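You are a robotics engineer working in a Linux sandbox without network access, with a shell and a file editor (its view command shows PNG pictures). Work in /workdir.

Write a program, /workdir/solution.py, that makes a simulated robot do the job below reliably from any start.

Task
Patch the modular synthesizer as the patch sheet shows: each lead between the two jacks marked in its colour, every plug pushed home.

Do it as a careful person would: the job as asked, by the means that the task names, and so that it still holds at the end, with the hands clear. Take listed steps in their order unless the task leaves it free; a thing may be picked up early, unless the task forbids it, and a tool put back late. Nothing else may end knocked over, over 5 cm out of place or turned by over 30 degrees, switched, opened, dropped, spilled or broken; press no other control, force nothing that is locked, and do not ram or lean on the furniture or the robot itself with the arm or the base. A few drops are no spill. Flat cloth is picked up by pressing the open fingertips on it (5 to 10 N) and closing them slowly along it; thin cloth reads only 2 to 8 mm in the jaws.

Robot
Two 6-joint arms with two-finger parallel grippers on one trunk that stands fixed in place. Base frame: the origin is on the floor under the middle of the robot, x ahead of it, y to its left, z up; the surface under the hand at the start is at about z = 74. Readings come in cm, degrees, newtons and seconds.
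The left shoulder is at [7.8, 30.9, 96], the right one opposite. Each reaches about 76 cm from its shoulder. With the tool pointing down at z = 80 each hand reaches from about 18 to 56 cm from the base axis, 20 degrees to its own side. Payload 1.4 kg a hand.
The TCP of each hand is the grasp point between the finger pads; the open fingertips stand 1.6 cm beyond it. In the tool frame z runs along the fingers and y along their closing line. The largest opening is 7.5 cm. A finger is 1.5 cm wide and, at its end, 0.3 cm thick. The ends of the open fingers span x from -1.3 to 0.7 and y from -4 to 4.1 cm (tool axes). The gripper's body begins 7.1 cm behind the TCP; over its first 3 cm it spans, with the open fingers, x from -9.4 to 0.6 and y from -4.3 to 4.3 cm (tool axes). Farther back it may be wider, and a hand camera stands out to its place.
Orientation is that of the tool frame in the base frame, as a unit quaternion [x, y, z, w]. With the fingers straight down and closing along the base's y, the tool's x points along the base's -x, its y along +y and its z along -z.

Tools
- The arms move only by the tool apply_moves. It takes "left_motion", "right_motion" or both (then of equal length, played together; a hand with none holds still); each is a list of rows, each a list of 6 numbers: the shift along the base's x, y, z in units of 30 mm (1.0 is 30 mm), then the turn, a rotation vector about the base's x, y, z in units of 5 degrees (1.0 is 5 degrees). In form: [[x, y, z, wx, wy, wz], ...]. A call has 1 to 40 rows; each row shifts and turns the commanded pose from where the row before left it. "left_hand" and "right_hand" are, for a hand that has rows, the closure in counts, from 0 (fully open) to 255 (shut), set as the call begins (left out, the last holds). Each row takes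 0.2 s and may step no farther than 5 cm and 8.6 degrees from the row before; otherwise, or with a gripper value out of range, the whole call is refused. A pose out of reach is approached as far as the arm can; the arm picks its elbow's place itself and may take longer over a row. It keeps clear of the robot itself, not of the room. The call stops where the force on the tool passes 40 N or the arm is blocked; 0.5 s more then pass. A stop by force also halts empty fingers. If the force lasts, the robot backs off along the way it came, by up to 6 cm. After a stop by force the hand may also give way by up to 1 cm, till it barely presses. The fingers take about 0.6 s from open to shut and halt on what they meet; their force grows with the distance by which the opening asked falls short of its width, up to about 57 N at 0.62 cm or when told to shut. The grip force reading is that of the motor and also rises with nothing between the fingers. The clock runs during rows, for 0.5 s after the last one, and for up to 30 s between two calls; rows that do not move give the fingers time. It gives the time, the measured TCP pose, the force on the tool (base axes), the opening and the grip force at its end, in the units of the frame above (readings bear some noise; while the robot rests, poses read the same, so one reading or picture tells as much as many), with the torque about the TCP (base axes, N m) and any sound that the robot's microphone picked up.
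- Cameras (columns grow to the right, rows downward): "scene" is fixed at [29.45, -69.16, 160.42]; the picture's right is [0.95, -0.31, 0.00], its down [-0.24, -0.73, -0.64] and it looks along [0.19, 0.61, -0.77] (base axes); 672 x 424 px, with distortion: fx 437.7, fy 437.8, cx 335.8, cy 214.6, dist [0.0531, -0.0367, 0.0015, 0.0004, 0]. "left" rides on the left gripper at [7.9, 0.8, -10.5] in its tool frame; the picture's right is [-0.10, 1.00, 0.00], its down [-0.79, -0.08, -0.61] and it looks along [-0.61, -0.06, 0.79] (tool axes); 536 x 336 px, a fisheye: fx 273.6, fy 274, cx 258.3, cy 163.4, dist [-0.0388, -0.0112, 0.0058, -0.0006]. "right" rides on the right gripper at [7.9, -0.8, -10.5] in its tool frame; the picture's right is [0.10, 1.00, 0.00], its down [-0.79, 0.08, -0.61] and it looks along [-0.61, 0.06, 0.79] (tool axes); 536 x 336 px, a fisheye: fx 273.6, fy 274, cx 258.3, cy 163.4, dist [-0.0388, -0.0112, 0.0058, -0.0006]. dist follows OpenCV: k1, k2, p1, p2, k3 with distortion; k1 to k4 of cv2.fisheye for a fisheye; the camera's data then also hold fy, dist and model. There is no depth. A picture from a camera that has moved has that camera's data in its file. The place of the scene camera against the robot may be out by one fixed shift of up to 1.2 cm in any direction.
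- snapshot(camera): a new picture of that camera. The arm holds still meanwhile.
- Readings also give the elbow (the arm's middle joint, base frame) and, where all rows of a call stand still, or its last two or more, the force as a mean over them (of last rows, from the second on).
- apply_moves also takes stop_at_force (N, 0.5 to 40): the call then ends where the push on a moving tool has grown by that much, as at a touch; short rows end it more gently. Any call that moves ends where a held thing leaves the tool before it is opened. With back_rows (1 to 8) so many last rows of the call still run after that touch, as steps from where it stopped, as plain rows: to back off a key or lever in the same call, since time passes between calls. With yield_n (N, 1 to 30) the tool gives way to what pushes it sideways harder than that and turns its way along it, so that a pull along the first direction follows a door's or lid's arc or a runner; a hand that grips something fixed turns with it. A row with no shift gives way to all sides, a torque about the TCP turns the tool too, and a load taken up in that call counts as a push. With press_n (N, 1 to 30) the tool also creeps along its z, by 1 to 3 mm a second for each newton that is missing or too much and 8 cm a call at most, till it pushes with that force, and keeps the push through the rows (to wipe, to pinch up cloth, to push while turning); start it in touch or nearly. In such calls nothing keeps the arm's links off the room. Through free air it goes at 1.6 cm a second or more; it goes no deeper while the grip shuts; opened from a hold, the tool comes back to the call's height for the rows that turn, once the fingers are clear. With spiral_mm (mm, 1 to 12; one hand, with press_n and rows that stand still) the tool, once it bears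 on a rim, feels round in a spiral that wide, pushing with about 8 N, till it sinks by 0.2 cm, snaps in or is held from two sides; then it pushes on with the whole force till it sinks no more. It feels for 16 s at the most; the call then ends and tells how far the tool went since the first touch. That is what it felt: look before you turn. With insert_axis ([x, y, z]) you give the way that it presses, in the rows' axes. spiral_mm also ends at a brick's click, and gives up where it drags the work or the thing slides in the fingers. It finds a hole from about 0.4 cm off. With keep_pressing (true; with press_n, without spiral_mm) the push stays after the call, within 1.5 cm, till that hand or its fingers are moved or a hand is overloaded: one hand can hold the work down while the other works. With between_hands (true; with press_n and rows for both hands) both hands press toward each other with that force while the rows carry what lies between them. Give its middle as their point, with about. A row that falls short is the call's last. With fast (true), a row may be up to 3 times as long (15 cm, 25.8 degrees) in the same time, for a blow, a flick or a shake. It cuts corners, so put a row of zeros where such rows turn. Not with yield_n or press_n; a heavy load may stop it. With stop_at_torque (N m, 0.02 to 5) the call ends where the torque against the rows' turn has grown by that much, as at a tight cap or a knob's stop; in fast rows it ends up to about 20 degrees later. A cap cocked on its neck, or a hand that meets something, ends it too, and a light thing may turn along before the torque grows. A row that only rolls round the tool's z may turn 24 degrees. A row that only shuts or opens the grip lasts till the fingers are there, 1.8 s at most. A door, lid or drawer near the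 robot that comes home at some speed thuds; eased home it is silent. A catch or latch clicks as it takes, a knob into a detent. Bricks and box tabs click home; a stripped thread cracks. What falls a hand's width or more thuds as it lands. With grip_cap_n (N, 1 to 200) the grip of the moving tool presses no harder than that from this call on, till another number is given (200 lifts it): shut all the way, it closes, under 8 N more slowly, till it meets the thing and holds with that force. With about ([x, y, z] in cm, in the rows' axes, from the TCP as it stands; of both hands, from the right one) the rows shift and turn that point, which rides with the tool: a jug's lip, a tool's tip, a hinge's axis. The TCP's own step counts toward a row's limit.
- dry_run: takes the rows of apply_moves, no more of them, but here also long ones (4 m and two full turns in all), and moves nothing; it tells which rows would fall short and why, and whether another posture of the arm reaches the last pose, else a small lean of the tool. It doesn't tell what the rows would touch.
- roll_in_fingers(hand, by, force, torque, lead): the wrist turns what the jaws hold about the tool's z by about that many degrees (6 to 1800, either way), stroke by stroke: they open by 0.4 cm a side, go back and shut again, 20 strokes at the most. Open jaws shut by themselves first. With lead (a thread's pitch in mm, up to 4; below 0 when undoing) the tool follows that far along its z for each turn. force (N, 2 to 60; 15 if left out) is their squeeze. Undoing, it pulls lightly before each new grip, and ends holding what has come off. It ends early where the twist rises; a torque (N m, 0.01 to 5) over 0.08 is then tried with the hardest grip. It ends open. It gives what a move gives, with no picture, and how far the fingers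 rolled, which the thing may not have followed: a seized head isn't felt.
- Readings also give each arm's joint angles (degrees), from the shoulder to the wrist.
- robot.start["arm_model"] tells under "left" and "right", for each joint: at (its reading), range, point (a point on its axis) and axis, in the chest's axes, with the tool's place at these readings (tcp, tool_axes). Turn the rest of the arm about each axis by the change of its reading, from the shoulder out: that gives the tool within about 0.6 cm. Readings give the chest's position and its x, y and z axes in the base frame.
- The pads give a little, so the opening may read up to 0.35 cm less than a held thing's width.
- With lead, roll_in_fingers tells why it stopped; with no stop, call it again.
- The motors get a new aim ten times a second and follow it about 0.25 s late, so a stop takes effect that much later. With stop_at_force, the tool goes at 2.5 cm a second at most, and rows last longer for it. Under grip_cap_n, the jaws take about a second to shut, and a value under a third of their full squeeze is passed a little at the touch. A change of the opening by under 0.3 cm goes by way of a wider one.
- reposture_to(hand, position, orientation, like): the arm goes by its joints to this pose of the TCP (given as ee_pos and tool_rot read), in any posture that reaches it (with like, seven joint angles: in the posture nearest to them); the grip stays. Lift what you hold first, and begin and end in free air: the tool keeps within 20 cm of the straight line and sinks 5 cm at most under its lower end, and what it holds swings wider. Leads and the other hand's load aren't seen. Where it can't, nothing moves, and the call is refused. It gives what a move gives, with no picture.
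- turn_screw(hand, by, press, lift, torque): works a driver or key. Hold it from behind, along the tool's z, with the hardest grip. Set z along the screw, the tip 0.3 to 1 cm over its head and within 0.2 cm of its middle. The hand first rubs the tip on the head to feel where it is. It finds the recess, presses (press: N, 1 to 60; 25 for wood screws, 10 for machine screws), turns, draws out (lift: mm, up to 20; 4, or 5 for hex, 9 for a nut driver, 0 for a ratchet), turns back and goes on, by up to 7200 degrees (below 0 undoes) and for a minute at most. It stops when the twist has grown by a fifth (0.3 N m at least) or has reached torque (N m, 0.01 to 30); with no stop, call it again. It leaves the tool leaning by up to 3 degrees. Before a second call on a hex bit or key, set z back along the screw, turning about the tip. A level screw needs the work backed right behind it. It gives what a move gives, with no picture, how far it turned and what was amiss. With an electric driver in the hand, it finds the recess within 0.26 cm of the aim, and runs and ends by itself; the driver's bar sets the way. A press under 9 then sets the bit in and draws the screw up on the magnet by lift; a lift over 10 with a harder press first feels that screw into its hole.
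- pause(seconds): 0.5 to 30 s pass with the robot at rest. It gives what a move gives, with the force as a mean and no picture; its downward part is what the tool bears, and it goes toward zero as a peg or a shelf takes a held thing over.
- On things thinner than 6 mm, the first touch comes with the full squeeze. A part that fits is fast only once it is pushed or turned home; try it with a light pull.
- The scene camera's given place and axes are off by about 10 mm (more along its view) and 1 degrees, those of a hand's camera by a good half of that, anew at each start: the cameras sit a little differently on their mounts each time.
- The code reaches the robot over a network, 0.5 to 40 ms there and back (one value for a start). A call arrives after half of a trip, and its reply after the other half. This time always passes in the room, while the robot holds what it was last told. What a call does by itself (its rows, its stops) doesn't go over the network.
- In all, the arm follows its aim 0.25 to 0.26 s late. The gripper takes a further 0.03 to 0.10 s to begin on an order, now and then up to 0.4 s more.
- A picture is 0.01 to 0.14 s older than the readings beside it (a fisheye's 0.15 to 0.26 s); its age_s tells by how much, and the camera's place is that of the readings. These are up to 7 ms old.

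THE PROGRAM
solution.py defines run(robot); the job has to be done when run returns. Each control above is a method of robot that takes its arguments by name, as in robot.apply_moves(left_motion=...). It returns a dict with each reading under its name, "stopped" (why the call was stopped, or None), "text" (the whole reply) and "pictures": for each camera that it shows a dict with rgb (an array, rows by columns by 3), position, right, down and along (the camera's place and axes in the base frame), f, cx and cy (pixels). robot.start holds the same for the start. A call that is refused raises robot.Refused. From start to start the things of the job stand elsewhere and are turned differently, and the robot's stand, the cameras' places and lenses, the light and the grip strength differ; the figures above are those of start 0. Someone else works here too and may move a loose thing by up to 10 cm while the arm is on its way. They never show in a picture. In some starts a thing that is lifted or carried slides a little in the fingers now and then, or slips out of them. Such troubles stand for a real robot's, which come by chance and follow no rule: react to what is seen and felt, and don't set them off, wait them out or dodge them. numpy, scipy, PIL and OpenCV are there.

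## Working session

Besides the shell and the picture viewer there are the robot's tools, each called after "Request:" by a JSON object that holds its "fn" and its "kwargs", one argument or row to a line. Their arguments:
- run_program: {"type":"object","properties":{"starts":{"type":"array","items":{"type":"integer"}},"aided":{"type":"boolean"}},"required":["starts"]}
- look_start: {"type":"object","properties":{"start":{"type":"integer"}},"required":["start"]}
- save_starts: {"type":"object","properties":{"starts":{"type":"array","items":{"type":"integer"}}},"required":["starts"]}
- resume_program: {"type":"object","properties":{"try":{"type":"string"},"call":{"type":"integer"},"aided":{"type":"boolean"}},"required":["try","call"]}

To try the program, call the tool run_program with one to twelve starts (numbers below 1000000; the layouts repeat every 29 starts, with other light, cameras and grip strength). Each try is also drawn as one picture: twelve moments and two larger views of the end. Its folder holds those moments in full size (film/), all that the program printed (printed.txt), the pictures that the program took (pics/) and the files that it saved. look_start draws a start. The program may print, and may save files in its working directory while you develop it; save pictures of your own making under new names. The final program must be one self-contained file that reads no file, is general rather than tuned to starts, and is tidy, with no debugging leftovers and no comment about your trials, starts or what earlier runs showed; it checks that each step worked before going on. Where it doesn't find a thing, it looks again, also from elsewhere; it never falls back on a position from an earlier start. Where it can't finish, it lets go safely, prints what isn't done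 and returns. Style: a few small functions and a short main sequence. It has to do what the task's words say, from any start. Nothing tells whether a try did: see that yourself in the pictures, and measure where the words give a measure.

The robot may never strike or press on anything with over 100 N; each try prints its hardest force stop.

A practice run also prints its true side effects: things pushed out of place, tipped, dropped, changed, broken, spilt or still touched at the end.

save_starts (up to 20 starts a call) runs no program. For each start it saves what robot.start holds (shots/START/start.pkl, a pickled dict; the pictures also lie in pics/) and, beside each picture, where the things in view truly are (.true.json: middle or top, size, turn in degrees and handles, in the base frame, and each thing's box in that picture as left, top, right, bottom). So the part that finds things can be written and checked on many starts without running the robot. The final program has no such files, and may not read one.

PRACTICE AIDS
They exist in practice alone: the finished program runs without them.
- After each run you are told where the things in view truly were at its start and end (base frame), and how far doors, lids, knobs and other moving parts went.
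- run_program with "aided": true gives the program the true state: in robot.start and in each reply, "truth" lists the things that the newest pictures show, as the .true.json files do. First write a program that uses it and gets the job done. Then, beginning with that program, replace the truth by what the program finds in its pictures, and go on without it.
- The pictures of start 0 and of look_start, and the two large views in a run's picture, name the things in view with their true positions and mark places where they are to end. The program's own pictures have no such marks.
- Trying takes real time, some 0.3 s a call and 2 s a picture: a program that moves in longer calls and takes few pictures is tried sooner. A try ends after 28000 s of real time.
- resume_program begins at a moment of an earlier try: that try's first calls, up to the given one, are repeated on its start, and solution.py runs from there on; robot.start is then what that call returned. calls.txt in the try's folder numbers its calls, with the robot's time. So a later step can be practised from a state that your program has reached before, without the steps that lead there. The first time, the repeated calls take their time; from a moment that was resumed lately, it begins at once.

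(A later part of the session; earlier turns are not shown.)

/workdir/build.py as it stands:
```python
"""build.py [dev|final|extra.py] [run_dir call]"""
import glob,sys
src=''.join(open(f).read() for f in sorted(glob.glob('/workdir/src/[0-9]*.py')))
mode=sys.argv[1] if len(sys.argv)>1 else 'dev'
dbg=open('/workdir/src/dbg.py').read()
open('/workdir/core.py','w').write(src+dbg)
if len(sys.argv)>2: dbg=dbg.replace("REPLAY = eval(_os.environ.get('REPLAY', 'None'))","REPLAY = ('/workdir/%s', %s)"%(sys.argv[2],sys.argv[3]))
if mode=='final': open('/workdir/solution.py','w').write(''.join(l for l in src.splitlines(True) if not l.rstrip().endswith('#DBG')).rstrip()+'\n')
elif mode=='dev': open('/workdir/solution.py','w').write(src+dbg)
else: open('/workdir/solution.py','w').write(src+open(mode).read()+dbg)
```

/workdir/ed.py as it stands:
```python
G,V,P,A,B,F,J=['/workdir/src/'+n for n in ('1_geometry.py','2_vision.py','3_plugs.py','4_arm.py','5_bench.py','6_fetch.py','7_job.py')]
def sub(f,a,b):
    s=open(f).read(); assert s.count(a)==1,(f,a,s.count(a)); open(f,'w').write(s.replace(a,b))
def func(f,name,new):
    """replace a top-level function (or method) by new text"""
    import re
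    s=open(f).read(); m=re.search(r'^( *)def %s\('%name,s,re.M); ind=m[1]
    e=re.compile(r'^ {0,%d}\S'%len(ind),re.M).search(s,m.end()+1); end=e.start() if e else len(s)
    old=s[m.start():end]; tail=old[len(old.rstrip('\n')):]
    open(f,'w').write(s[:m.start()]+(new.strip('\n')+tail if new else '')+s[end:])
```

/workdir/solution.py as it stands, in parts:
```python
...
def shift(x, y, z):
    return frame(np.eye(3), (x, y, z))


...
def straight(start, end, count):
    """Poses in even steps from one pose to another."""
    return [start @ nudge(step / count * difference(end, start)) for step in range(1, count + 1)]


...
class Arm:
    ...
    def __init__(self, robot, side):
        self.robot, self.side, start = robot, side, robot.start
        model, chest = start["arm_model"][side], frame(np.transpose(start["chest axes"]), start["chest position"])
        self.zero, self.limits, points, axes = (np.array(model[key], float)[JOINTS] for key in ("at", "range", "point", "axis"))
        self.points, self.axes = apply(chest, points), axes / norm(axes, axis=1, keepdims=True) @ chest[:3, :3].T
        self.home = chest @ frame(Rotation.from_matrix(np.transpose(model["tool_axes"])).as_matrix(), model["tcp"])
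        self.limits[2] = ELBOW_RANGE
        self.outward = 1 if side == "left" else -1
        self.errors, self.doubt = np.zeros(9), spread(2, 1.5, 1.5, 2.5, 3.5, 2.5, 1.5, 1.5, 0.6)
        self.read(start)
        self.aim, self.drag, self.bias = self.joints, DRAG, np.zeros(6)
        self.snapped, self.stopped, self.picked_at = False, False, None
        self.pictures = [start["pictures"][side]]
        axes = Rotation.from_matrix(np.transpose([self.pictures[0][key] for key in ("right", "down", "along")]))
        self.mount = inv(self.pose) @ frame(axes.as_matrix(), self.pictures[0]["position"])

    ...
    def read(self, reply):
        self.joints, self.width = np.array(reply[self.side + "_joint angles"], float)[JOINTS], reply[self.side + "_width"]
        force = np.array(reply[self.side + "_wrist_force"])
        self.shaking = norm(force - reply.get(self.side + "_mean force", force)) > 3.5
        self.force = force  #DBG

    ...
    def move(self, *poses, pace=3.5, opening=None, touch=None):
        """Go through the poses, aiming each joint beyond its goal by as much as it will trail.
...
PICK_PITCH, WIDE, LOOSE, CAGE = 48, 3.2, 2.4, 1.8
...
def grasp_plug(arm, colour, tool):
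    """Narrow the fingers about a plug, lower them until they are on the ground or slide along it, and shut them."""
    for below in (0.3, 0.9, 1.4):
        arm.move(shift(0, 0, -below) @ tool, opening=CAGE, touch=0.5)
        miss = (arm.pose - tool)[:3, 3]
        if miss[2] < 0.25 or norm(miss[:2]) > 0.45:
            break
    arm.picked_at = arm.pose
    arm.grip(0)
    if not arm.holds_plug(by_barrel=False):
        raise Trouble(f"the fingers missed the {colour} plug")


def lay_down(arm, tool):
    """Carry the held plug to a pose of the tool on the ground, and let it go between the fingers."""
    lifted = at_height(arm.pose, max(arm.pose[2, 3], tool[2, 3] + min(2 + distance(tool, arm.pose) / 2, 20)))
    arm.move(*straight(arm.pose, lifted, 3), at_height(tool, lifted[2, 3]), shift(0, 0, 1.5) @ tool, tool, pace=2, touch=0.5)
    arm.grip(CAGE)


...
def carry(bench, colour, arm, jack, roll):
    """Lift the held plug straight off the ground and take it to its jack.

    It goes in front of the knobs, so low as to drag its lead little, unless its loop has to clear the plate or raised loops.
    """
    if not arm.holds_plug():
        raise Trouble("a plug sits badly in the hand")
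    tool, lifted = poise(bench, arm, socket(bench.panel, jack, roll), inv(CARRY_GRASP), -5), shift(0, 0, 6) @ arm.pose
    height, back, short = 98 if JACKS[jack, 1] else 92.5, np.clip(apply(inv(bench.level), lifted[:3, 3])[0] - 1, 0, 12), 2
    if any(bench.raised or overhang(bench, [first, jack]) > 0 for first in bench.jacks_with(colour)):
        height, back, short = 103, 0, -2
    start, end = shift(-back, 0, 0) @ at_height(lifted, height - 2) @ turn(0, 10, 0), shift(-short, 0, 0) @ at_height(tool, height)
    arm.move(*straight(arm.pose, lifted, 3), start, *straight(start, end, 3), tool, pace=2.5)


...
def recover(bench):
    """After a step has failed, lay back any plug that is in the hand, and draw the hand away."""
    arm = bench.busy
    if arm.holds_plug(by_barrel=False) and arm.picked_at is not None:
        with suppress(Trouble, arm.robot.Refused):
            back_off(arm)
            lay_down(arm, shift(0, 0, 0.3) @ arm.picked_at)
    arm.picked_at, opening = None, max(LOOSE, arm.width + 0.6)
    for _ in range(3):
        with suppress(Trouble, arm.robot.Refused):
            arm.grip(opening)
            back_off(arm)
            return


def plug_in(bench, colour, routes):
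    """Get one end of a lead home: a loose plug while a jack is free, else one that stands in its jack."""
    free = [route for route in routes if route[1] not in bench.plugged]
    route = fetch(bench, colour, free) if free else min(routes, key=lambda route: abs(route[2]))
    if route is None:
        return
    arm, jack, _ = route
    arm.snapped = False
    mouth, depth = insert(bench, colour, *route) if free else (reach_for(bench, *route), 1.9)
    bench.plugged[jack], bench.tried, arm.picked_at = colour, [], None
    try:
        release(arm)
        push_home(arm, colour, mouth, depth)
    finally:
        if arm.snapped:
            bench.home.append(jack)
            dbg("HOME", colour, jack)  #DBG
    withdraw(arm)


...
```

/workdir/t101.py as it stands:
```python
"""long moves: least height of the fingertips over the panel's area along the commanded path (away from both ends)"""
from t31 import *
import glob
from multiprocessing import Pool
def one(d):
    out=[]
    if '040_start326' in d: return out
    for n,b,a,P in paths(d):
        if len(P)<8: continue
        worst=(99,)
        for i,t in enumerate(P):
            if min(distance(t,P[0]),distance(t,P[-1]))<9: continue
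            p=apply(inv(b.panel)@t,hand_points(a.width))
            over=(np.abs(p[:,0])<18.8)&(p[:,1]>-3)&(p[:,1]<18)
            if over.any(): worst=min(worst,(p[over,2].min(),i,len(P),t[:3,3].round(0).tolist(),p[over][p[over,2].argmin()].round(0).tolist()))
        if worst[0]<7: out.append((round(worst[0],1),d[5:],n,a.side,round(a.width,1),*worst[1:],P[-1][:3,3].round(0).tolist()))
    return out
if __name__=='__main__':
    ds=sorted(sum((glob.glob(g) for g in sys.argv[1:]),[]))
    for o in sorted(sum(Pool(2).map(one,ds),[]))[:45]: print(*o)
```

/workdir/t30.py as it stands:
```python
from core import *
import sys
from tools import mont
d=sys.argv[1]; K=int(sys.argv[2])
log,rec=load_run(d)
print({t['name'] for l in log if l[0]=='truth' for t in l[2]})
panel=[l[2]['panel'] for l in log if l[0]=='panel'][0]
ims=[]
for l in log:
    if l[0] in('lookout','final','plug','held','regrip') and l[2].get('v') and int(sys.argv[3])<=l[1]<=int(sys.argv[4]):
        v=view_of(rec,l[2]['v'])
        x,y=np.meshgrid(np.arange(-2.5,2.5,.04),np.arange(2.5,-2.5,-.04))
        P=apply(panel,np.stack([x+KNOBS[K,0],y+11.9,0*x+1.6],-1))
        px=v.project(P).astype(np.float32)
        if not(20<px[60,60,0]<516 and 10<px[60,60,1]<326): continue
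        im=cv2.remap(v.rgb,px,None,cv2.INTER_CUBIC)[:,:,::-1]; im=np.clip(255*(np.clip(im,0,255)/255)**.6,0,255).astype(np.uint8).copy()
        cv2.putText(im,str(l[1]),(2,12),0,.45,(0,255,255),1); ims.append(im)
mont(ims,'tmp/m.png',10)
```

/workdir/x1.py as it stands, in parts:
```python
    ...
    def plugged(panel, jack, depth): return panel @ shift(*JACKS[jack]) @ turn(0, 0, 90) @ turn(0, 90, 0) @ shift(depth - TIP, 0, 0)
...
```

```bash
cd /workdir && grep -E "FORCED|HOME|TROUBLE|relay|twist |plan " runs/045_start428/dbg.txt | cut -c1-170; echo; grep -E "FORCED|HOME|TROUBLE|relay|twist |plan " runs/045_start408/dbg.txt | cut -c1-170
```

```text
[15] plan [ 8.5  22.97 75.6 ] 0.18 [(157, 'left', 2, 0, (-5, 0)), (220, 'left', 4, 0, (-5, 0))]
[42] HOME yellow 2
[45] plan [ 3.99 23.57 75.6 ] 28.24 [(228, 'left', 4, 0, (0, -22))]
[63] FORCED
[63] TROUBLE the yellow plug has not gone into its jack
[76] plan [ 3.4  22.53 75.6 ] 26.95 [(277, 'left', 4, 0, (0, -30))]
[105] HOME yellow 4
[108] twist left [np.float64(10.0), np.float64(-0.0), np.float64(-10.0), np.float64(-20.0), np.float64(-30.0), np.float64(-40.0), np.float64(-50.0)] 179.54
[130] plan [  7.11 -40.96  75.6 ] -2.22 [(329, 'left', 5, 0, (0, -8)), (262, 'left', 6, 0, (0, -8)), (340, 'right', 5, 40, (0, 0)), (258, 'right', 6, 25, (0, 0))]
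[160] HOME purple 6
[163] plan [ -1.03 -37.25  75.6 ] -42.47 [(270, 'left', 5, 0, (0, 0)), (306, 'right', 5, 40, (0, 0))]
[204] HOME purple 5
[207] twist left [np.float64(-10.0), np.float64(0.0), np.float64(10.0), np.float64(20.0), np.float64(30.0), np.float64(40.0), np.float64(50.0)] 173.53
[229] plan [  8.61 -24.23  75.6 ] -1.80 [(310, 'left', 9, 0, (0, 0)), (156, 'left', 13, 0, (0, 0)), (197, 'right', 13, 45, (0, 0))]
[251] FORCED
[251] TROUBLE the blue plug has not gone into its jack
[265] plan [  8.56 -23.35  75.6 ] -22.89 [(376, 'left', 9, 0, (0, 22)), (222, 'left', 13, 0, (0, 22)), (213, 'right', 13, 45, (0, 22))]
[294] HOME blue 13
[297] plan [  1.75 -24.05  75.6 ] -30.69 [(329, 'left', 9, 0, (0, 22))]
[328] HOME blue 9
[331] plan [ 9.16 31.33 75.6 ] -0.41 [(142, 'left', 8, 0, (0, 0)), (184, 'left', 10, 0, (0, 0))]
[359] HOME red 8
[362] plan [ 4.77 32.27 75.6 ] 34.75 [(186, 'left', 10, 0, (0, 0))]
[381] FORCED
[381] TROUBLE the red plug has not gone into its jack
[394] plan [ 4.51 31.72 75.6 ] 36.48 [(232, 'left', 10, 0, (0, 0))]
[422] HOME red 10
[425] twist left [np.float64(20.0), np.float64(10.0), np.float64(-0.0), np.float64(-10.0), np.float64(-20.0)] 70.67
[441] plan [  7.79 -32.56  75.6 ] -1.82 [(195, 'left', 14, 0, (0, 0)), (152, 'left', 15, 0, (0, 0)), (231, 'right', 14, 40, (0, 0)), (178, 'right', 15, 30, (0, 0))]
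[469] HOME orange 15
[473] plan [  1.88 -32.17  75.6 ] -31.93 [(190, 'left', 14, 0, (0, 0)), (226, 'right', 14, 40, (0, 0))]
[494] FORCED
[494] TROUBLE the orange plug has not gone into its jack
[508] plan [  1.49 -31.97  75.6 ] -33.89 [(238, 'left', 14, 0, (0, 0)), (224, 'right', 14, 40, (0, 0))]
[541] HOME orange 14
[545] plan [ 9.73 39.8  75.6 ] -0.31 [(316, 'left', 11, 0, (0, 0)), (338, 'left', 12, 0, (0, 0))]
[572] HOME green 11
[575] plan [-2.91 27.98 75.61] 65.57 [(290, 'left', 12, 0, (10, -22))]
[602] HOME green 12

[15] plan [ 8.68 24.47 75.6 ] -0.46 [(158, 'left', 2, 0, (0, 0)), (221, 'left', 4, 0, (0, 0))]
[33] FORCED
[33] TROUBLE the yellow plug has not gone into its jack
[46] plan [ 6.13 28.4  75.6 ] 5.10 [(230, 'left', 2, 0, (0, 0)), (296, 'left', 4, 0, (0, 0))]
[74] HOME yellow 2
[77] plan [ 5.84 20.5  75.05] 10.42 []
[77] plan [ 4.64 24.31 75.6 ] 10.42 []
[77] plan [ 7.64 24.31 75.6 ] 10.42 []
[77] plan [ 4.64 24.31 75.6 ] 2.52 []
[77] plan [ 7.64 24.31 75.6 ] 2.52 []
[77] plan [ 0.64 24.31 75.6 ] 10.42 []
[77] plan [ 4.64 24.31 75.6 ] -5.37 [(222, 'left', 4, 0, (-5, 0))]
[77] relay left margin 0.30 along 0 yaw 0 roll -30 pitch 20 twist 0 [37.43 38.17 75.6 ] -5.37
[109] HOME yellow 4
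[112] twist left [np.float64(10.0), np.float64(-0.0), np.float64(-10.0), np.float64(-20.0), np.float64(-30.0), np.float64(-40.0), np.float64(-50.0)] 229.22
[140] plan [ 11.77 -40.56  75.6 ] 3.08 [(422, 'left', 5, 0, (0, -30)), (358, 'left', 6, 0, (0, -30)), (312, 'right', 5, 5, (0, 0)), (242, 'right', 6, 0, (0, 0))]
[168] HOME purple 6
[171] plan [  7.21 -39.07  75.6 ] -40.67 [(300, 'left', 5, 0, (0, 0)), (291, 'right', 5, 5, (0, 0))]
[191] FORCED
[191] TROUBLE the purple plug has not gone into its jack
[207] plan [  7.48 -38.23  75.6 ] -50.88 [(284, 'left', 5, 0, (0, 0)), (335, 'right', 5, 5, (0, 0))]
[239] HOME purple 5
[242] twist left [np.float64(-10.0), np.float64(0.0), np.float64(10.0), np.float64(20.0), np.float64(30.0), np.float64(40.0), np.float64(50.0)] 238.99
[270] plan [  9.16 -23.99  75.6 ] 3.59 [(309, 'left', 9, 0, (0, 0)), (156, 'left', 13, 0, (0, 0)), (360, 'right', 9, 55, (0, 0)), (162, 'right', 13, 10, (0, 0))]
[298] HOME blue 13
[302] plan [  5.72 -23.94  75.6 ] -32.04 [(379, 'right', 9, 55, (0, 22))]
[330] HOME blue 9
[334] twist left [np.float64(-10.0), np.float64(0.0), np.float64(10.0), np.float64(20.0), np.float64(30.0), np.float64(40.0), np.float64(50.0)] 72.61
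[344] plan [ 10.24 -32.34  75.6 ] 3.62 [(231, 'left', 14, 0, (0, -8)), (190, 'left', 15, 0, (0, -8)), (198, 'right', 14, 5, (0, 0)), (152, 'right', 15, 0, (0, 0))]
[370] HOME orange 15
[373] plan [  7.05 -33.44  75.6 ] -37.86 [(200, 'left', 14, 0, (0, 0)), (201, 'right', 14, 5, (0, 0))]
[392] FORCED
[392] TROUBLE the orange plug has not gone into its jack
[407] plan [  6.24 -33.61  75.6 ] -48.39 [(251, 'left', 14, 0, (0, 0)), (202, 'right', 14, 5, (0, 0))]
[435] HOME orange 14
[438] twist right [np.float64(-10.0), np.float64(0.0), np.float64(10.0), np.float64(20.0), np.float64(30.0), np.float64(40.0), np.float64(50.0)] 128.62
[454] plan [ 7.76 32.86 75.6 ] -0.82 [(150, 'left', 8, 0, (0, 0)), (193, 'left', 10, 0, (0, 0))]
[475] FORCED
[475] TROUBLE the red plug has not gone into its jack
[488] plan [ 7.8  31.68 75.6 ] 12.53 [(192, 'left', 8, 0, (0, 0)), (234, 'left', 10, 0, (0, 0))]
[521] HOME red 8
[524] plan [ 7.03 35.08 75.6 ] 31.05 [(209, 'left', 10, 0, (0, 0))]
[550] HOME red 10
[553] twist left [np.float64(20.0), np.float64(10.0), np.float64(-0.0), np.float64(-10.0), np.float64(-20.0)] 106.64
[574] plan [ 7.44 41.22 75.6 ] -0.53 [(324, 'left', 11, 0, (0, 0)), (347, 'left', 12, 0, (0, 0))]
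[604] HOME green 11
[607] plan [ 0.48 30.12 75.6 ] 55.93 [(285, 'left', 12, 0, (5, -15))]
[635] HOME green 12
[638] twist left [np.float64(20.0), np.float64(10.0), np.float64(-0.0), np.float64(-10.0), np.float64(-20.0)] 120.47
```

```bash
cd /workdir && cat t31.py; time python3 t101.py 'runs/045_*'; python3 t30.py runs/045_start428 5 1 700 >/dev/null
```

```text
"""clearance of the hand along the commanded paths of a run"""
from core import *
import sys,re
def paths(d):
    log,rec=load_run(d); start=_full(rec[0][2]) if False else None
    import core
    class R: start=core._full(rec[0][2])
    b=Bench(R); b.panel=[l[2]['panel'] for l in log if l[0]=='panel'][0]; b.level=b.panel@inv(board_at((0,0,80),35,0))
    errs={}
    for line in open(d+'/dbg.txt'):
        m=re.match(r'\[(\d+)\]\s+errors (\w+) \[(.*?)\]',line)
        if m: errs[int(m[1])]=(m[2],np.array(m[3].split(),float))
    A={'left':b.left,'right':b.right}
    for n,(k,kw,r) in enumerate(rec):
        if k=='apply_moves':
            side='left' if 'left_motion' in kw else 'right'; a=A[side]
            p=a.chain(a.joints)[0]; E=a.pose@inv(p); P=[a.pose]
            for row in np.array(kw[side+'_motion']):
                p=frame(turn(*row[3:]*5)[:3,:3]@p[:3,:3],p[:3,3]+row[:3]*3); P.append(p)
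            e0=inv(a.chain(a.joints)[0])@a.pose; a.read(r); e1=inv(P[-1])@a.pose
            N=len(P)-1
            yield n,b,a,[P[0]]+[q@nudge(difference(e0,np.eye(4))*(1-i/N)+difference(e1,np.eye(4))*i/N) for i,q in enumerate(P[1:],1)]
        elif k=='reposture_to': A[kw['hand']].read(r)
        if n in errs: A[errs[n][0]].errors=errs[n][1]
if __name__=='__main__':
  for d in sys.argv[1:]:
    print(d)
    for n,b,a,P in paths(d):
        kn=[]
        for t in P:
            p=apply(inv(b.panel)@t,hand_points(a.width))
            kn.append([np.max([np.hypot(p[:,0]-k[0],p[:,1]-k[1])-0.9,p[:,2]-1.6],axis=0).min() for k in KNOBS])
        kn=np.array(kn); c=np.array([b.clearance(t,a.width,False) for t in P])
        if kn.min()<0.6 or c.min()<0.3: print(n,a.side,len(P),'knob %.1f #%d at row %d'%(kn.min(),kn.min(0).argmin(),kn.min(1).argmin()),'all %.1f at %d'%(c.min(),c.argmin()))
4.2 045_start408 310 right 1.3 6 41 [37.0, -8.0, 86.0] [18.0, 9.0, 4.0] [30.0, 26.0, 95.0]
4.5 045_start408 332 right 2.4 7 27 [42.0, 3.0, 96.0] [11.0, 18.0, 5.0] [25.0, -52.0, 100.0]
4.8 045_start428 254 left 1.3 17 40 [45.0, 8.0, 93.0] [17.0, 14.0, 5.0] [46.0, 1.0, 77.0]
4.9 045_start421 234 right 1.3 6 33 [46.0, -19.0, 86.0] [18.0, 8.0, 5.0] [37.0, -4.0, 92.0]
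5.0 045_start424 205 left 1.3 15 39 [43.0, -4.0, 93.0] [18.0, 13.0, 5.0] [45.0, -11.0, 78.0]
5.1 045_start425 258 right 1.3 28 39 [45.0, -20.0, 86.0] [19.0, 7.0, 5.0] [44.0, -20.0, 77.0]
5.2 045_start425 243 right 1.3 6 32 [46.0, -19.0, 86.0] [18.0, 7.0, 5.0] [37.0, -5.0, 92.0]
5.4 045_start408 36 left 1.3 18 39 [40.0, 33.0, 94.0] [-19.0, 13.0, 5.0] [42.0, 38.0, 77.0]
5.5 045_start408 395 left 1.3 12 41 [33.0, -5.0, 92.0] [18.0, 11.0, 5.0] [34.0, -21.0, 78.0]
5.5 045_start415 244 left 1.3 16 40 [48.0, -3.0, 91.0] [16.0, 10.0, 6.0] [48.0, -11.0, 77.0]
5.6 045_start421 268 right 1.3 5 41 [43.0, -20.0, 85.0] [19.0, 6.0, 6.0] [38.0, 16.0, 92.0]
5.6 045_start428 384 left 1.3 13 40 [40.0, 45.0, 92.0] [-18.0, 11.0, 6.0] [40.0, 58.0, 77.0]
6.0 045_start424 279 left 1.3 19 41 [44.0, 8.0, 95.0] [5.0, 15.0, 6.0] [40.0, -12.0, 82.0]
6.2 045_start427 267 left 1.2 4 40 [44.0, -15.0, 86.0] [18.0, -1.0, 6.0] [40.0, 26.0, 92.0]
6.4 045_start94 253 left 1.3 4 40 [51.0, -9.0, 86.0] [17.0, -1.0, 6.0] [47.0, 33.0, 92.0]
6.5 045_start417 60 left 1.3 6 33 [46.0, 32.0, 86.0] [-18.0, -0.0, 6.0] [37.0, 2.0, 89.0]
6.6 045_start428 497 left 1.3 13 41 [40.0, 7.0, 92.0] [18.0, 9.0, 7.0] [40.0, -7.0, 77.0]
6.8 045_start408 401 left 7.5 6 20 [35.0, -6.0, 96.0] [16.0, 15.0, 7.0] [26.0, 22.0, 99.0]
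6.8 045_start421 428 left 1.3 13 41 [44.0, 23.0, 93.0] [-19.0, 11.0, 7.0] [45.0, 38.0, 77.0]
real	0m7.285s
user	0m12.758s
sys	0m0.264s
```

View /workdir/tmp/m.png

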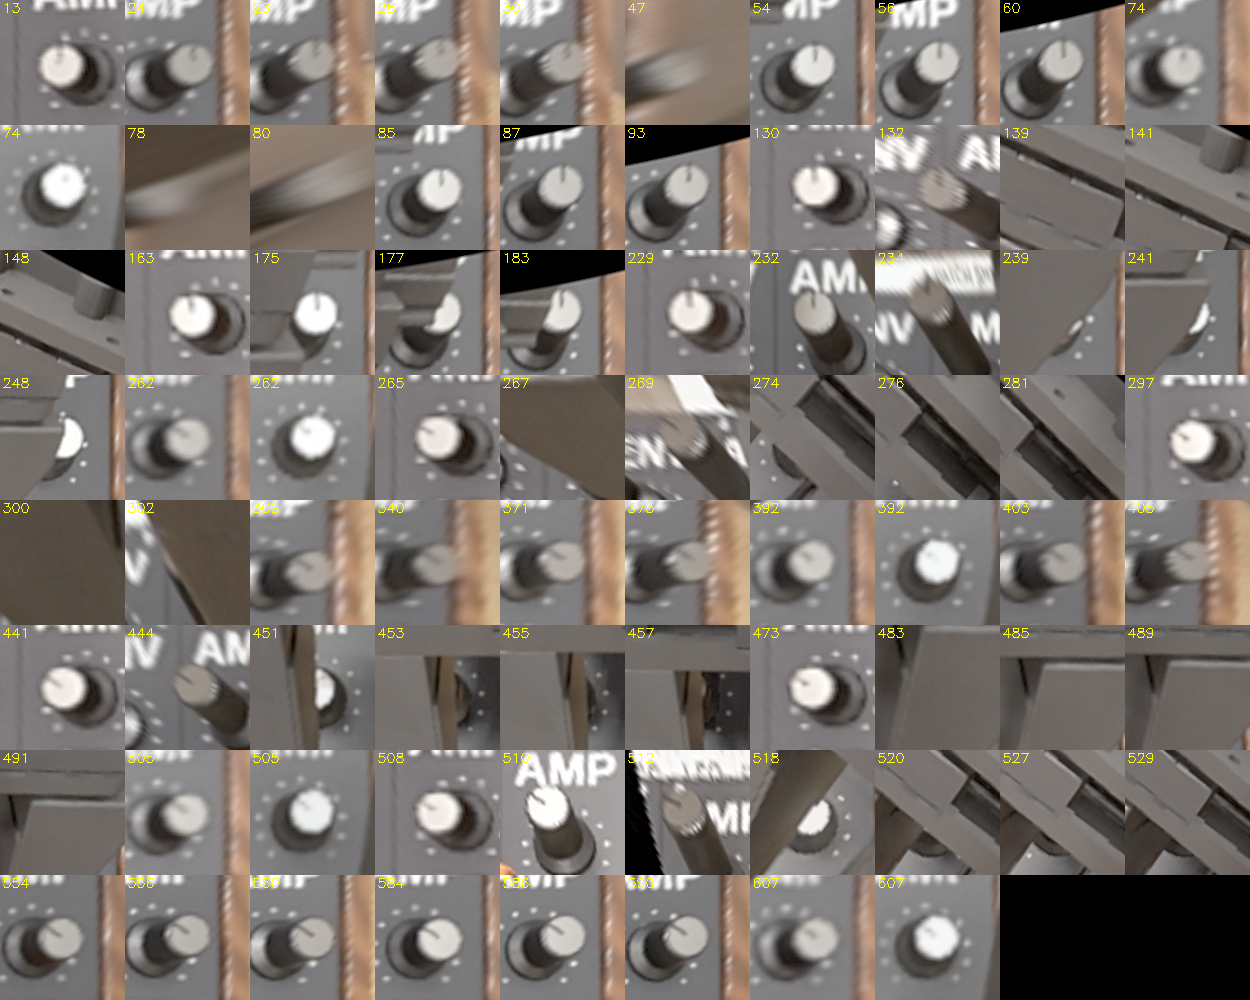

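```bash
cd /workdir && grep -n "picked_at" src/*.py && python3 - <<'E'
from ed import *
sub(A,'self.snapped, self.stopped, self.picked_at = False, False, None','self.snapped, self.stopped, self.trail = False, False, []')
sub(F,'    arm.picked_at = arm.pose\n','    arm.trail = [arm.pose]\n')
sub(J,'''    arm.move(*straight(arm.pose, lifted, 3), start, *straight(start, end, 3), tool, pace=2.5)
''','''    way = [start, *straight(start, end, 3)]
    arm.move(*straight(arm.pose, lifted, 3), *way, tool, pace=2.5)
    arm.trail += [lifted, *way]
''')
sub(J,'''    """After a step has failed, lay back any plug that is in the hand, and draw the hand away."""''',
      '''    """After a step has failed, lay back any plug that is in the hand by the way it came, and draw the hand away."""''')
sub(J,'''and arm.picked_at is not None:''','''and arm.trail:''')
sub(J,'''            lay_down(arm, shift(0, 0, 0.3) @ arm.picked_at)
    arm.picked_at, opening = None, max(LOOSE, arm.width + 0.6)''','''            arm.move(arm.pose, *reversed(arm.trail[1:]), pace=2.5)
            lay_down(arm, shift(0, 0, 0.3) @ arm.trail[0])
    arm.trail, opening = [], max(LOOSE, arm.width + 0.6)''')
sub(J,'bench.plugged[jack], bench.tried, arm.picked_at = colour, [], None','bench.plugged[jack], bench.tried, arm.trail = colour, [], []')
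E
grep -n "picked_at\|\.trail" src/*.py | cut -c1-200
cat > x15.py <<'E'


_stands, _luck, _read = stands_in_jack, [False, True] * 4 + [True] * 50, read_patch
def stands_in_jack(arm, mouth, held):
    ok = _stands(arm, mouth, held)
    if ok and not arm.snapped and not _luck.pop(0):
        dbg("FORCED")
        return False
    return ok
def read_patch(bench):
    return {c: j for c, j in _read(bench).items() if c in ("yellow", "blue")}
E
python3 build.py x15.py && python3 -c "import ast;ast.parse(open('solution.py').read())" && rm -rf src_046 && cp -r src src_046
```

```text
src/4_arm.py:20:        self.snapped, self.stopped, self.picked_at = False, False, None
src/6_fetch.py:120:    arm.picked_at = arm.pose
src/7_job.py:223:    if arm.holds_plug(by_barrel=False) and arm.picked_at is not None:
src/7_job.py:226:            lay_down(arm, shift(0, 0, 0.3) @ arm.picked_at)
src/7_job.py:227:    arm.picked_at, opening = None, max(LOOSE, arm.width + 0.6)
src/7_job.py:244:    bench.plugged[jack], bench.tried, arm.picked_at = colour, [], None
src/4_arm.py:20:        self.snapped, self.stopped, self.trail = False, False, []
src/6_fetch.py:120:    arm.trail = [arm.pose]
src/7_job.py:104:    arm.trail += [lifted, *way]
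src/7_job.py:225:    if arm.holds_plug(by_barrel=False) and arm.trail:
src/7_job.py:228:            arm.move(arm.pose, *reversed(arm.trail[1:]), pace=2.5)
src/7_job.py:229:            lay_down(arm, shift(0, 0, 0.3) @ arm.trail[0])
src/7_job.py:230:    arm.trail, opening = [], max(LOOSE, arm.width + 0.6)
src/7_job.py:247:    bench.plugged[jack], bench.tried, arm.trail = colour, [], []
```

Request:
{"fn": "run_program", "kwargs": {
  "starts": [428,424,408,415,417,315],
  "aided": true
}}

```text
start 428: the program ran to its end; ended at 1324 s after 643 calls; force stops 0; side effects: none; picture: runs/046_start428/film.png
truly, at the start (base frame, cm): red patch lead middle [31.5, 59.0, 75.2]; red plug middle [46.1, 61.1, 75.6], turned -90.0 degrees; red plug middle [46.1, 56.9, 75.6], turned -90.0 degrees; blue patch lead middle [34.2, -0.2, 75.2]; blue plug middle [48.9, 1.5, 75.6], turned -91.0 degrees; blue plug middle [48.8, -2.7, 75.6], turned -91.0 degrees; yellow patch lead middle [31.5, 50.6, 75.2]; yellow plug middle [46.1, 52.7, 75.6], turned -90.0 degrees; yellow plug middle [46.1, 48.5, 75.6], turned -90.0 degrees; green patch lead middle [31.5, 67.4, 75.2]; green plug middle [46.1, 69.5, 75.6], turned -90.0 degrees; green plug middle [46.1, 65.3, 75.6], turned -90.0 degrees; purple patch lead middle [33.8, -17.0, 75.2]; purple plug middle [48.4, -15.3, 75.6], turned -91.0 degrees; purple plug middle [48.3, -19.5, 75.6], turned -91.0 degrees; orange patch lead middle [34.0, -8.6, 75.2]
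truly, at the end (base frame, cm): red patch lead middle [31.5, 59.0, 75.2]; red plug middle [46.1, 61.1, 75.6], turned -90.0 degrees; red plug middle [46.1, 56.9, 75.6], turned -90.0 degrees; blue patch lead middle [27.2, 11.2, 83.6]; blue plug middle [37.8, 4.8, 75.1], turned 77.0 degrees; blue plug middle [39.9, 18.1, 83.4], turned -60.0 degrees; yellow patch lead middle [24.9, 27.5, 88.6]; yellow plug middle [35.8, 23.7, 80.7], turned 124.0 degrees; yellow plug middle [35.3, 32.3, 80.7], turned -110.0 degrees; green patch lead middle [31.5, 67.4, 75.2]; green plug middle [46.1, 69.5, 75.6], turned -90.0 degrees; green plug middle [46.1, 65.3, 75.6], turned -90.0 degrees; purple patch lead middle [33.8, -17.1, 75.2]; purple plug middle [48.4, -15.4, 75.6], turned -92.0 degrees; purple plug middle [48.3, -19.6, 75.6], turned -92.0 degrees; orange patch lead middle [34.0, -8.7, 75.2]
the yellow plug has not gone into its jack
the yellow plug has not gone into its jack
the blue plug has not gone into its jack
the fingers missed the blue plug
the fingers missed the blue plug
the fingers missed the blue plug
the blue plug is not where it was
the blue plug is not where it was
the blue plug is not where it was
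the blue plug is not where it was
the fingers missed the blue plug
the fingers missed the blue plug
the fingers missed the blue plug
the blue plug is not where it was
the blue plug is not where it was
no hand gets at a plug
the blue plug is not where it was
the blue plug is not where it was
no hand gets at a plug
the fingers missed the blue plug
the fingers missed the blue plug
too many steps have failed
Not patched: blue
real time 1559 s, cpu 133 s

start 424: the program ran to its end; ended at 837 s after 422 calls; force stops 0; side effects: sy yellow is still touched; picture: runs/046_start424/film.png
truly, at the start (base frame, cm): red patch lead middle [31.5, 49.0, 75.2]; red plug middle [46.1, 51.1, 75.6], turned -90.0 degrees; red plug middle [46.1, 46.9, 75.6], turned -90.0 degrees; blue patch lead middle [33.3, -12.0, 75.2]; blue plug middle [47.8, -9.6, 75.6], turned -89.0 degrees; blue plug middle [47.9, -13.8, 75.6], turned -89.0 degrees; yellow patch lead middle [31.5, 40.6, 75.2]; yellow plug middle [46.1, 42.7, 75.6], turned -90.0 degrees; yellow plug middle [46.1, 38.5, 75.6], turned -90.0 degrees; green patch lead middle [31.5, 57.4, 75.2]; green plug middle [46.1, 59.5, 75.6], turned -90.0 degrees; green plug middle [46.1, 55.3, 75.6], turned -90.0 degrees; purple patch lead middle [33.7, -28.8, 75.2]; purple plug middle [48.2, -26.4, 75.6], turned -89.0 degrees; purple plug middle [48.3, -30.6, 75.6], turned -89.0 degrees; orange patch lead middle [33.5, -20.4, 75.2]
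truly, at the end (base frame, cm): red patch lead middle [31.4, 49.7, 75.2]; red plug middle [45.9, 51.9, 75.6], turned -92.0 degrees; red plug middle [46.0, 47.8, 75.6], turned -90.0 degrees; blue patch lead middle [29.5, 16.9, 87.8]; blue plug middle [39.9, 7.3, 83.4], turned -99.0 degrees; blue plug middle [39.1, 27.6, 83.5], turned -152.0 degrees; yellow patch lead middle [24.4, 17.2, 86.0]; yellow plug middle [35.6, 21.6, 80.7], turned -81.0 degrees; yellow plug middle [35.9, 13.0, 80.7], turned -14.0 degrees; green patch lead middle [31.2, 58.0, 75.2]; green plug middle [45.8, 60.2, 75.6], turned -90.0 degrees; green plug middle [45.9, 56.1, 75.6], turned -91.0 degrees; purple patch lead middle [33.7, -28.8, 75.2]; purple plug middle [48.2, -26.4, 75.6], turned -89.0 degrees; purple plug middle [48.3, -30.6, 75.6], turned -89.0 degrees; orange patch lead middle [33.5, -20.4, 75.2]
the yellow plug has not gone into its jack
the fingers missed the yellow plug
the yellow plug has not gone into its jack
the blue plug has not gone into its jack
the blue plug has not gone into its jack
the fingers missed the blue plug
the fingers missed the blue plug
Every lead is patched and home.
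real time 1692 s, cpu 71 s

start 408: the program ran to its end; ended at 819 s after 408 calls; force stops 0; side effects: sy yellow is still touched; picture: runs/046_start408/film.png
truly, at the start (base frame, cm): red patch lead middle [28.2, 48.4, 75.2]; red plug middle [42.7, 51.1, 75.6], turned -88.0 degrees; red plug middle [42.9, 46.9, 75.6], turned -88.0 degrees; blue patch lead middle [26.8, -12.9, 75.2]; blue plug middle [41.1, -9.3, 75.6], turned -84.0 degrees; blue plug middle [41.5, -13.5, 75.6], turned -84.0 degrees; yellow patch lead middle [28.5, 40.0, 75.2]; yellow plug middle [43.0, 42.7, 75.6], turned -88.0 degrees; yellow plug middle [43.2, 38.5, 75.6], turned -88.0 degrees; green patch lead middle [27.9, 56.8, 75.2]; green plug middle [42.4, 59.5, 75.6], turned -88.0 degrees; green plug middle [42.6, 55.3, 75.6], turned -88.0 degrees; purple patch lead middle [28.4, -29.6, 75.2]; purple plug middle [42.8, -26.1, 75.6], turned -84.0 degrees; purple plug middle [43.2, -30.2, 75.6], turned -84.0 degrees; orange patch lead middle [27.6, -21.3, 75.2]
truly, at the end (base frame, cm): red patch lead middle [28.2, 48.4, 75.2]; red plug middle [42.7, 51.1, 75.6], turned -88.0 degrees; red plug middle [42.9, 46.9, 75.6], turned -88.0 degrees; blue patch lead middle [23.9, 18.1, 88.5]; blue plug middle [33.3, 7.3, 83.4], turned -105.0 degrees; blue plug middle [34.3, 27.5, 83.4], turned 151.0 degrees; yellow patch lead middle [18.8, 18.6, 86.7]; yellow plug middle [29.8, 13.3, 80.7], turned 170.0 degrees; yellow plug middle [30.3, 21.9, 80.7], turned -73.0 degrees; green patch lead middle [27.9, 56.8, 75.2]; green plug middle [42.4, 59.5, 75.6], turned -88.0 degrees; green plug middle [42.6, 55.3, 75.6], turned -88.0 degrees; purple patch lead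 middle [28.4, -29.6, 75.2]; purple plug middle [42.7, -26.1, 75.6], turned -84.0 degrees; purple plug middle [43.2, -30.2, 75.6], turned -84.0 degrees; orange patch lead middle [27.6, -22.1, 75.2]
the yellow plug has not gone into its jack
the yellow plug has not gone into its jack
the blue plug has not gone into its jack
the hand cannot bring a plug to its jack
the blue plug has not gone into its jack
Every lead is patched and home.
real time 1232 s, cpu 71 s

start 415: the program ran to its end; ended at 555 s after 287 calls; force stops 0; side effects: none; picture: runs/046_start415/film.png
truly, at the start (base frame, cm): red patch lead middle [35.6, 48.7, 75.2]; red plug middle [50.1, 51.0, 75.6], turned -89.0 degrees; red plug middle [50.2, 46.9, 75.6], turned -89.0 degrees; blue patch lead middle [36.7, -11.4, 75.2]; blue plug middle [51.4, -9.9, 75.6], turned -92.0 degrees; blue plug middle [51.2, -14.1, 75.6], turned -92.0 degrees; yellow patch lead middle [35.7, 40.3, 75.2]; yellow plug middle [50.3, 42.6, 75.6], turned -89.0 degrees; yellow plug middle [50.3, 38.5, 75.6], turned -89.0 degrees; green patch lead middle [35.4, 57.1, 75.2]; green plug middle [50.0, 59.5, 75.6], turned -89.0 degrees; green plug middle [50.1, 55.3, 75.6], turned -89.0 degrees; purple patch lead middle [36.1, -28.2, 75.2]; purple plug middle [50.8, -26.6, 75.6], turned -92.0 degrees; purple plug middle [50.7, -30.8, 75.6], turned -92.0 degrees; orange patch lead middle [36.4, -19.8, 75.2]
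truly, at the end (base frame, cm): red patch lead middle [35.6, 48.7, 75.2]; red plug middle [50.1, 51.1, 75.6], turned -89.0 degrees; red plug middle [50.2, 46.9, 75.6], turned -89.0 degrees; blue patch lead middle [37.9, 17.6, 87.2]; blue plug middle [47.7, 7.5, 83.4], turned -119.0 degrees; blue plug middle [47.5, 27.8, 83.4], turned -120.0 degrees; yellow patch lead middle [32.4, 17.7, 84.4]; yellow plug middle [43.9, 13.3, 80.7], turned -54.0 degrees; yellow plug middle [43.8, 21.9, 80.7], turned -92.0 degrees; green patch lead middle [35.4, 57.1, 75.2]; green plug middle [50.0, 59.5, 75.6], turned -89.0 degrees; green plug middle [50.1, 55.3, 75.6], turned -89.0 degrees; purple patch lead middle [36.1, -28.2, 75.2]; purple plug middle [50.8, -26.6, 75.6], turned -92.0 degrees; purple plug middle [50.7, -30.8, 75.6], turned -92.0 degrees; orange patch lead middle [36.4, -19.9, 75.2]
the yellow plug has not gone into its jack
the yellow plug has not gone into its jack
the blue plug has not gone into its jack
the blue plug has not gone into its jack
Every lead is patched and home.
real time 683 s, cpu 52 s

start 417: the program ran to its end; ended at 690 s after 342 calls; force stops 0; side effects: none; picture: runs/046_start417/film.png
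truly, at the start (base frame, cm): red patch lead middle [31.5, 39.0, 75.2]; red plug middle [46.1, 41.1, 75.6], turned -90.0 degrees; red plug middle [46.1, 36.9, 75.6], turned -90.0 degrees; blue patch lead middle [30.5, -22.3, 75.2]; blue plug middle [44.9, -19.1, 75.6], turned -85.0 degrees; blue plug middle [45.2, -23.3, 75.6], turned -85.0 degrees; yellow patch lead middle [31.5, 30.6, 75.2]; yellow plug middle [46.1, 32.7, 75.6], turned -90.0 degrees; yellow plug middle [46.1, 28.5, 75.6], turned -90.0 degrees; green patch lead middle [31.5, 47.4, 75.2]; green plug middle [46.1, 49.5, 75.6], turned -90.0 degrees; green plug middle [46.1, 45.3, 75.6], turned -90.0 degrees; purple patch lead middle [31.8, -39.1, 75.2]; purple plug middle [46.2, -35.8, 75.6], turned -85.0 degrees; purple plug middle [46.5, -40.0, 75.6], turned -85.0 degrees; orange patch lead middle [31.1, -30.7, 75.2]
truly, at the end (base frame, cm): red patch lead middle [31.5, 39.0, 75.2]; red plug middle [46.1, 41.1, 75.6], turned -90.0 degrees; red plug middle [46.1, 36.9, 75.6], turned -90.0 degrees; blue patch lead middle [35.7, 7.0, 87.6]; blue plug middle [43.8, 17.5, 83.4], turned 43.0 degrees; blue plug middle [45.3, -2.7, 83.4], turned -84.0 degrees; yellow patch lead middle [29.4, 6.4, 84.4]; yellow plug middle [41.1, 2.8, 80.7], turned -65.0 degrees; yellow plug middle [40.5, 11.4, 80.7], turned -89.0 degrees; green patch lead middle [31.5, 47.4, 75.2]; green plug middle [46.1, 49.5, 75.6], turned -90.0 degrees; green plug middle [46.1, 45.3, 75.6], turned -90.0 degrees; purple patch lead middle [31.8, -39.1, 75.2]; purple plug middle [46.2, -35.8, 75.6], turned -85.0 degrees; purple plug middle [46.5, -40.0, 75.6], turned -85.0 degrees; orange patch lead middle [31.2, -30.7, 75.2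]
the yellow plug has not gone into its jack
the yellow plug has not gone into its jack
the blue plug has not gone into its jack
the blue plug has not gone into its jack
Every lead is patched and home.
real time 862 s, cpu 58 s

start 315: the program ran to its end; ended at 610 s after 306 calls; force stops 0; side effects: none; picture: runs/046_start315/film.png
truly, at the start (base frame, cm): red patch lead middle [36.5, 44.0, 75.2]; red plug middle [51.1, 46.1, 75.6], turned -90.0 degrees; red plug middle [51.1, 41.9, 75.6], turned -90.0 degrees; blue patch lead middle [36.5, -15.6, 75.2]; blue plug middle [51.1, -13.5, 75.6], turned -90.0 degrees; blue plug middle [51.1, -17.7, 75.6], turned -90.0 degrees; yellow patch lead middle [36.5, 35.6, 75.2]; yellow plug middle [51.1, 37.7, 75.6], turned -90.0 degrees; yellow plug middle [51.1, 33.5, 75.6], turned -90.0 degrees; green patch lead middle [36.5, 52.4, 75.2]; green plug middle [51.1, 54.5, 75.6], turned -90.0 degrees; green plug middle [51.1, 50.3, 75.6], turned -90.0 degrees; purple patch lead middle [36.5, -32.4, 75.2]; purple plug middle [51.1, -30.3, 75.6], turned -90.0 degrees; purple plug middle [51.1, -34.5, 75.6], turned -90.0 degrees; orange patch lead middle [36.5, -24.0, 75.2]
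truly, at the end (base frame, cm): red patch lead middle [37.1, 43.3, 75.2]; red plug middle [51.6, 46.0, 75.6], turned -88.0 degrees; red plug middle [51.8, 42.0, 75.6], turned -87.0 degrees; blue patch lead middle [42.4, 10.9, 89.6]; blue plug middle [53.2, 2.5, 83.4], turned -51.0 degrees; blue plug middle [50.5, 22.6, 83.4], turned -99.0 degrees; yellow patch lead middle [36.6, 10.6, 84.8]; yellow plug middle [48.7, 7.7, 80.7], turned -44.0 degrees; yellow plug middle [47.5, 16.3, 80.8], turned -87.0 degrees; green patch lead middle [36.8, 51.7, 75.2]; green plug middle [51.3, 54.4, 75.6], turned -88.0 degrees; green plug middle [51.4, 50.3, 75.6], turned -88.0 degrees; purple patch lead middle [36.5, -32.4, 75.2]; purple plug middle [51.1, -30.3, 75.6], turned -90.0 degrees; purple plug middle [51.1, -34.5, 75.6], turned -90.0 degrees; orange patch lead middle [36.5, -24.0, 75.2]
the yellow plug has not gone into its jack
the yellow plug has not gone into its jack
the blue plug has not gone into its jack
the blue plug has not gone into its jack
Every lead is patched and home.
real time 788 s, cpu 55 s
```

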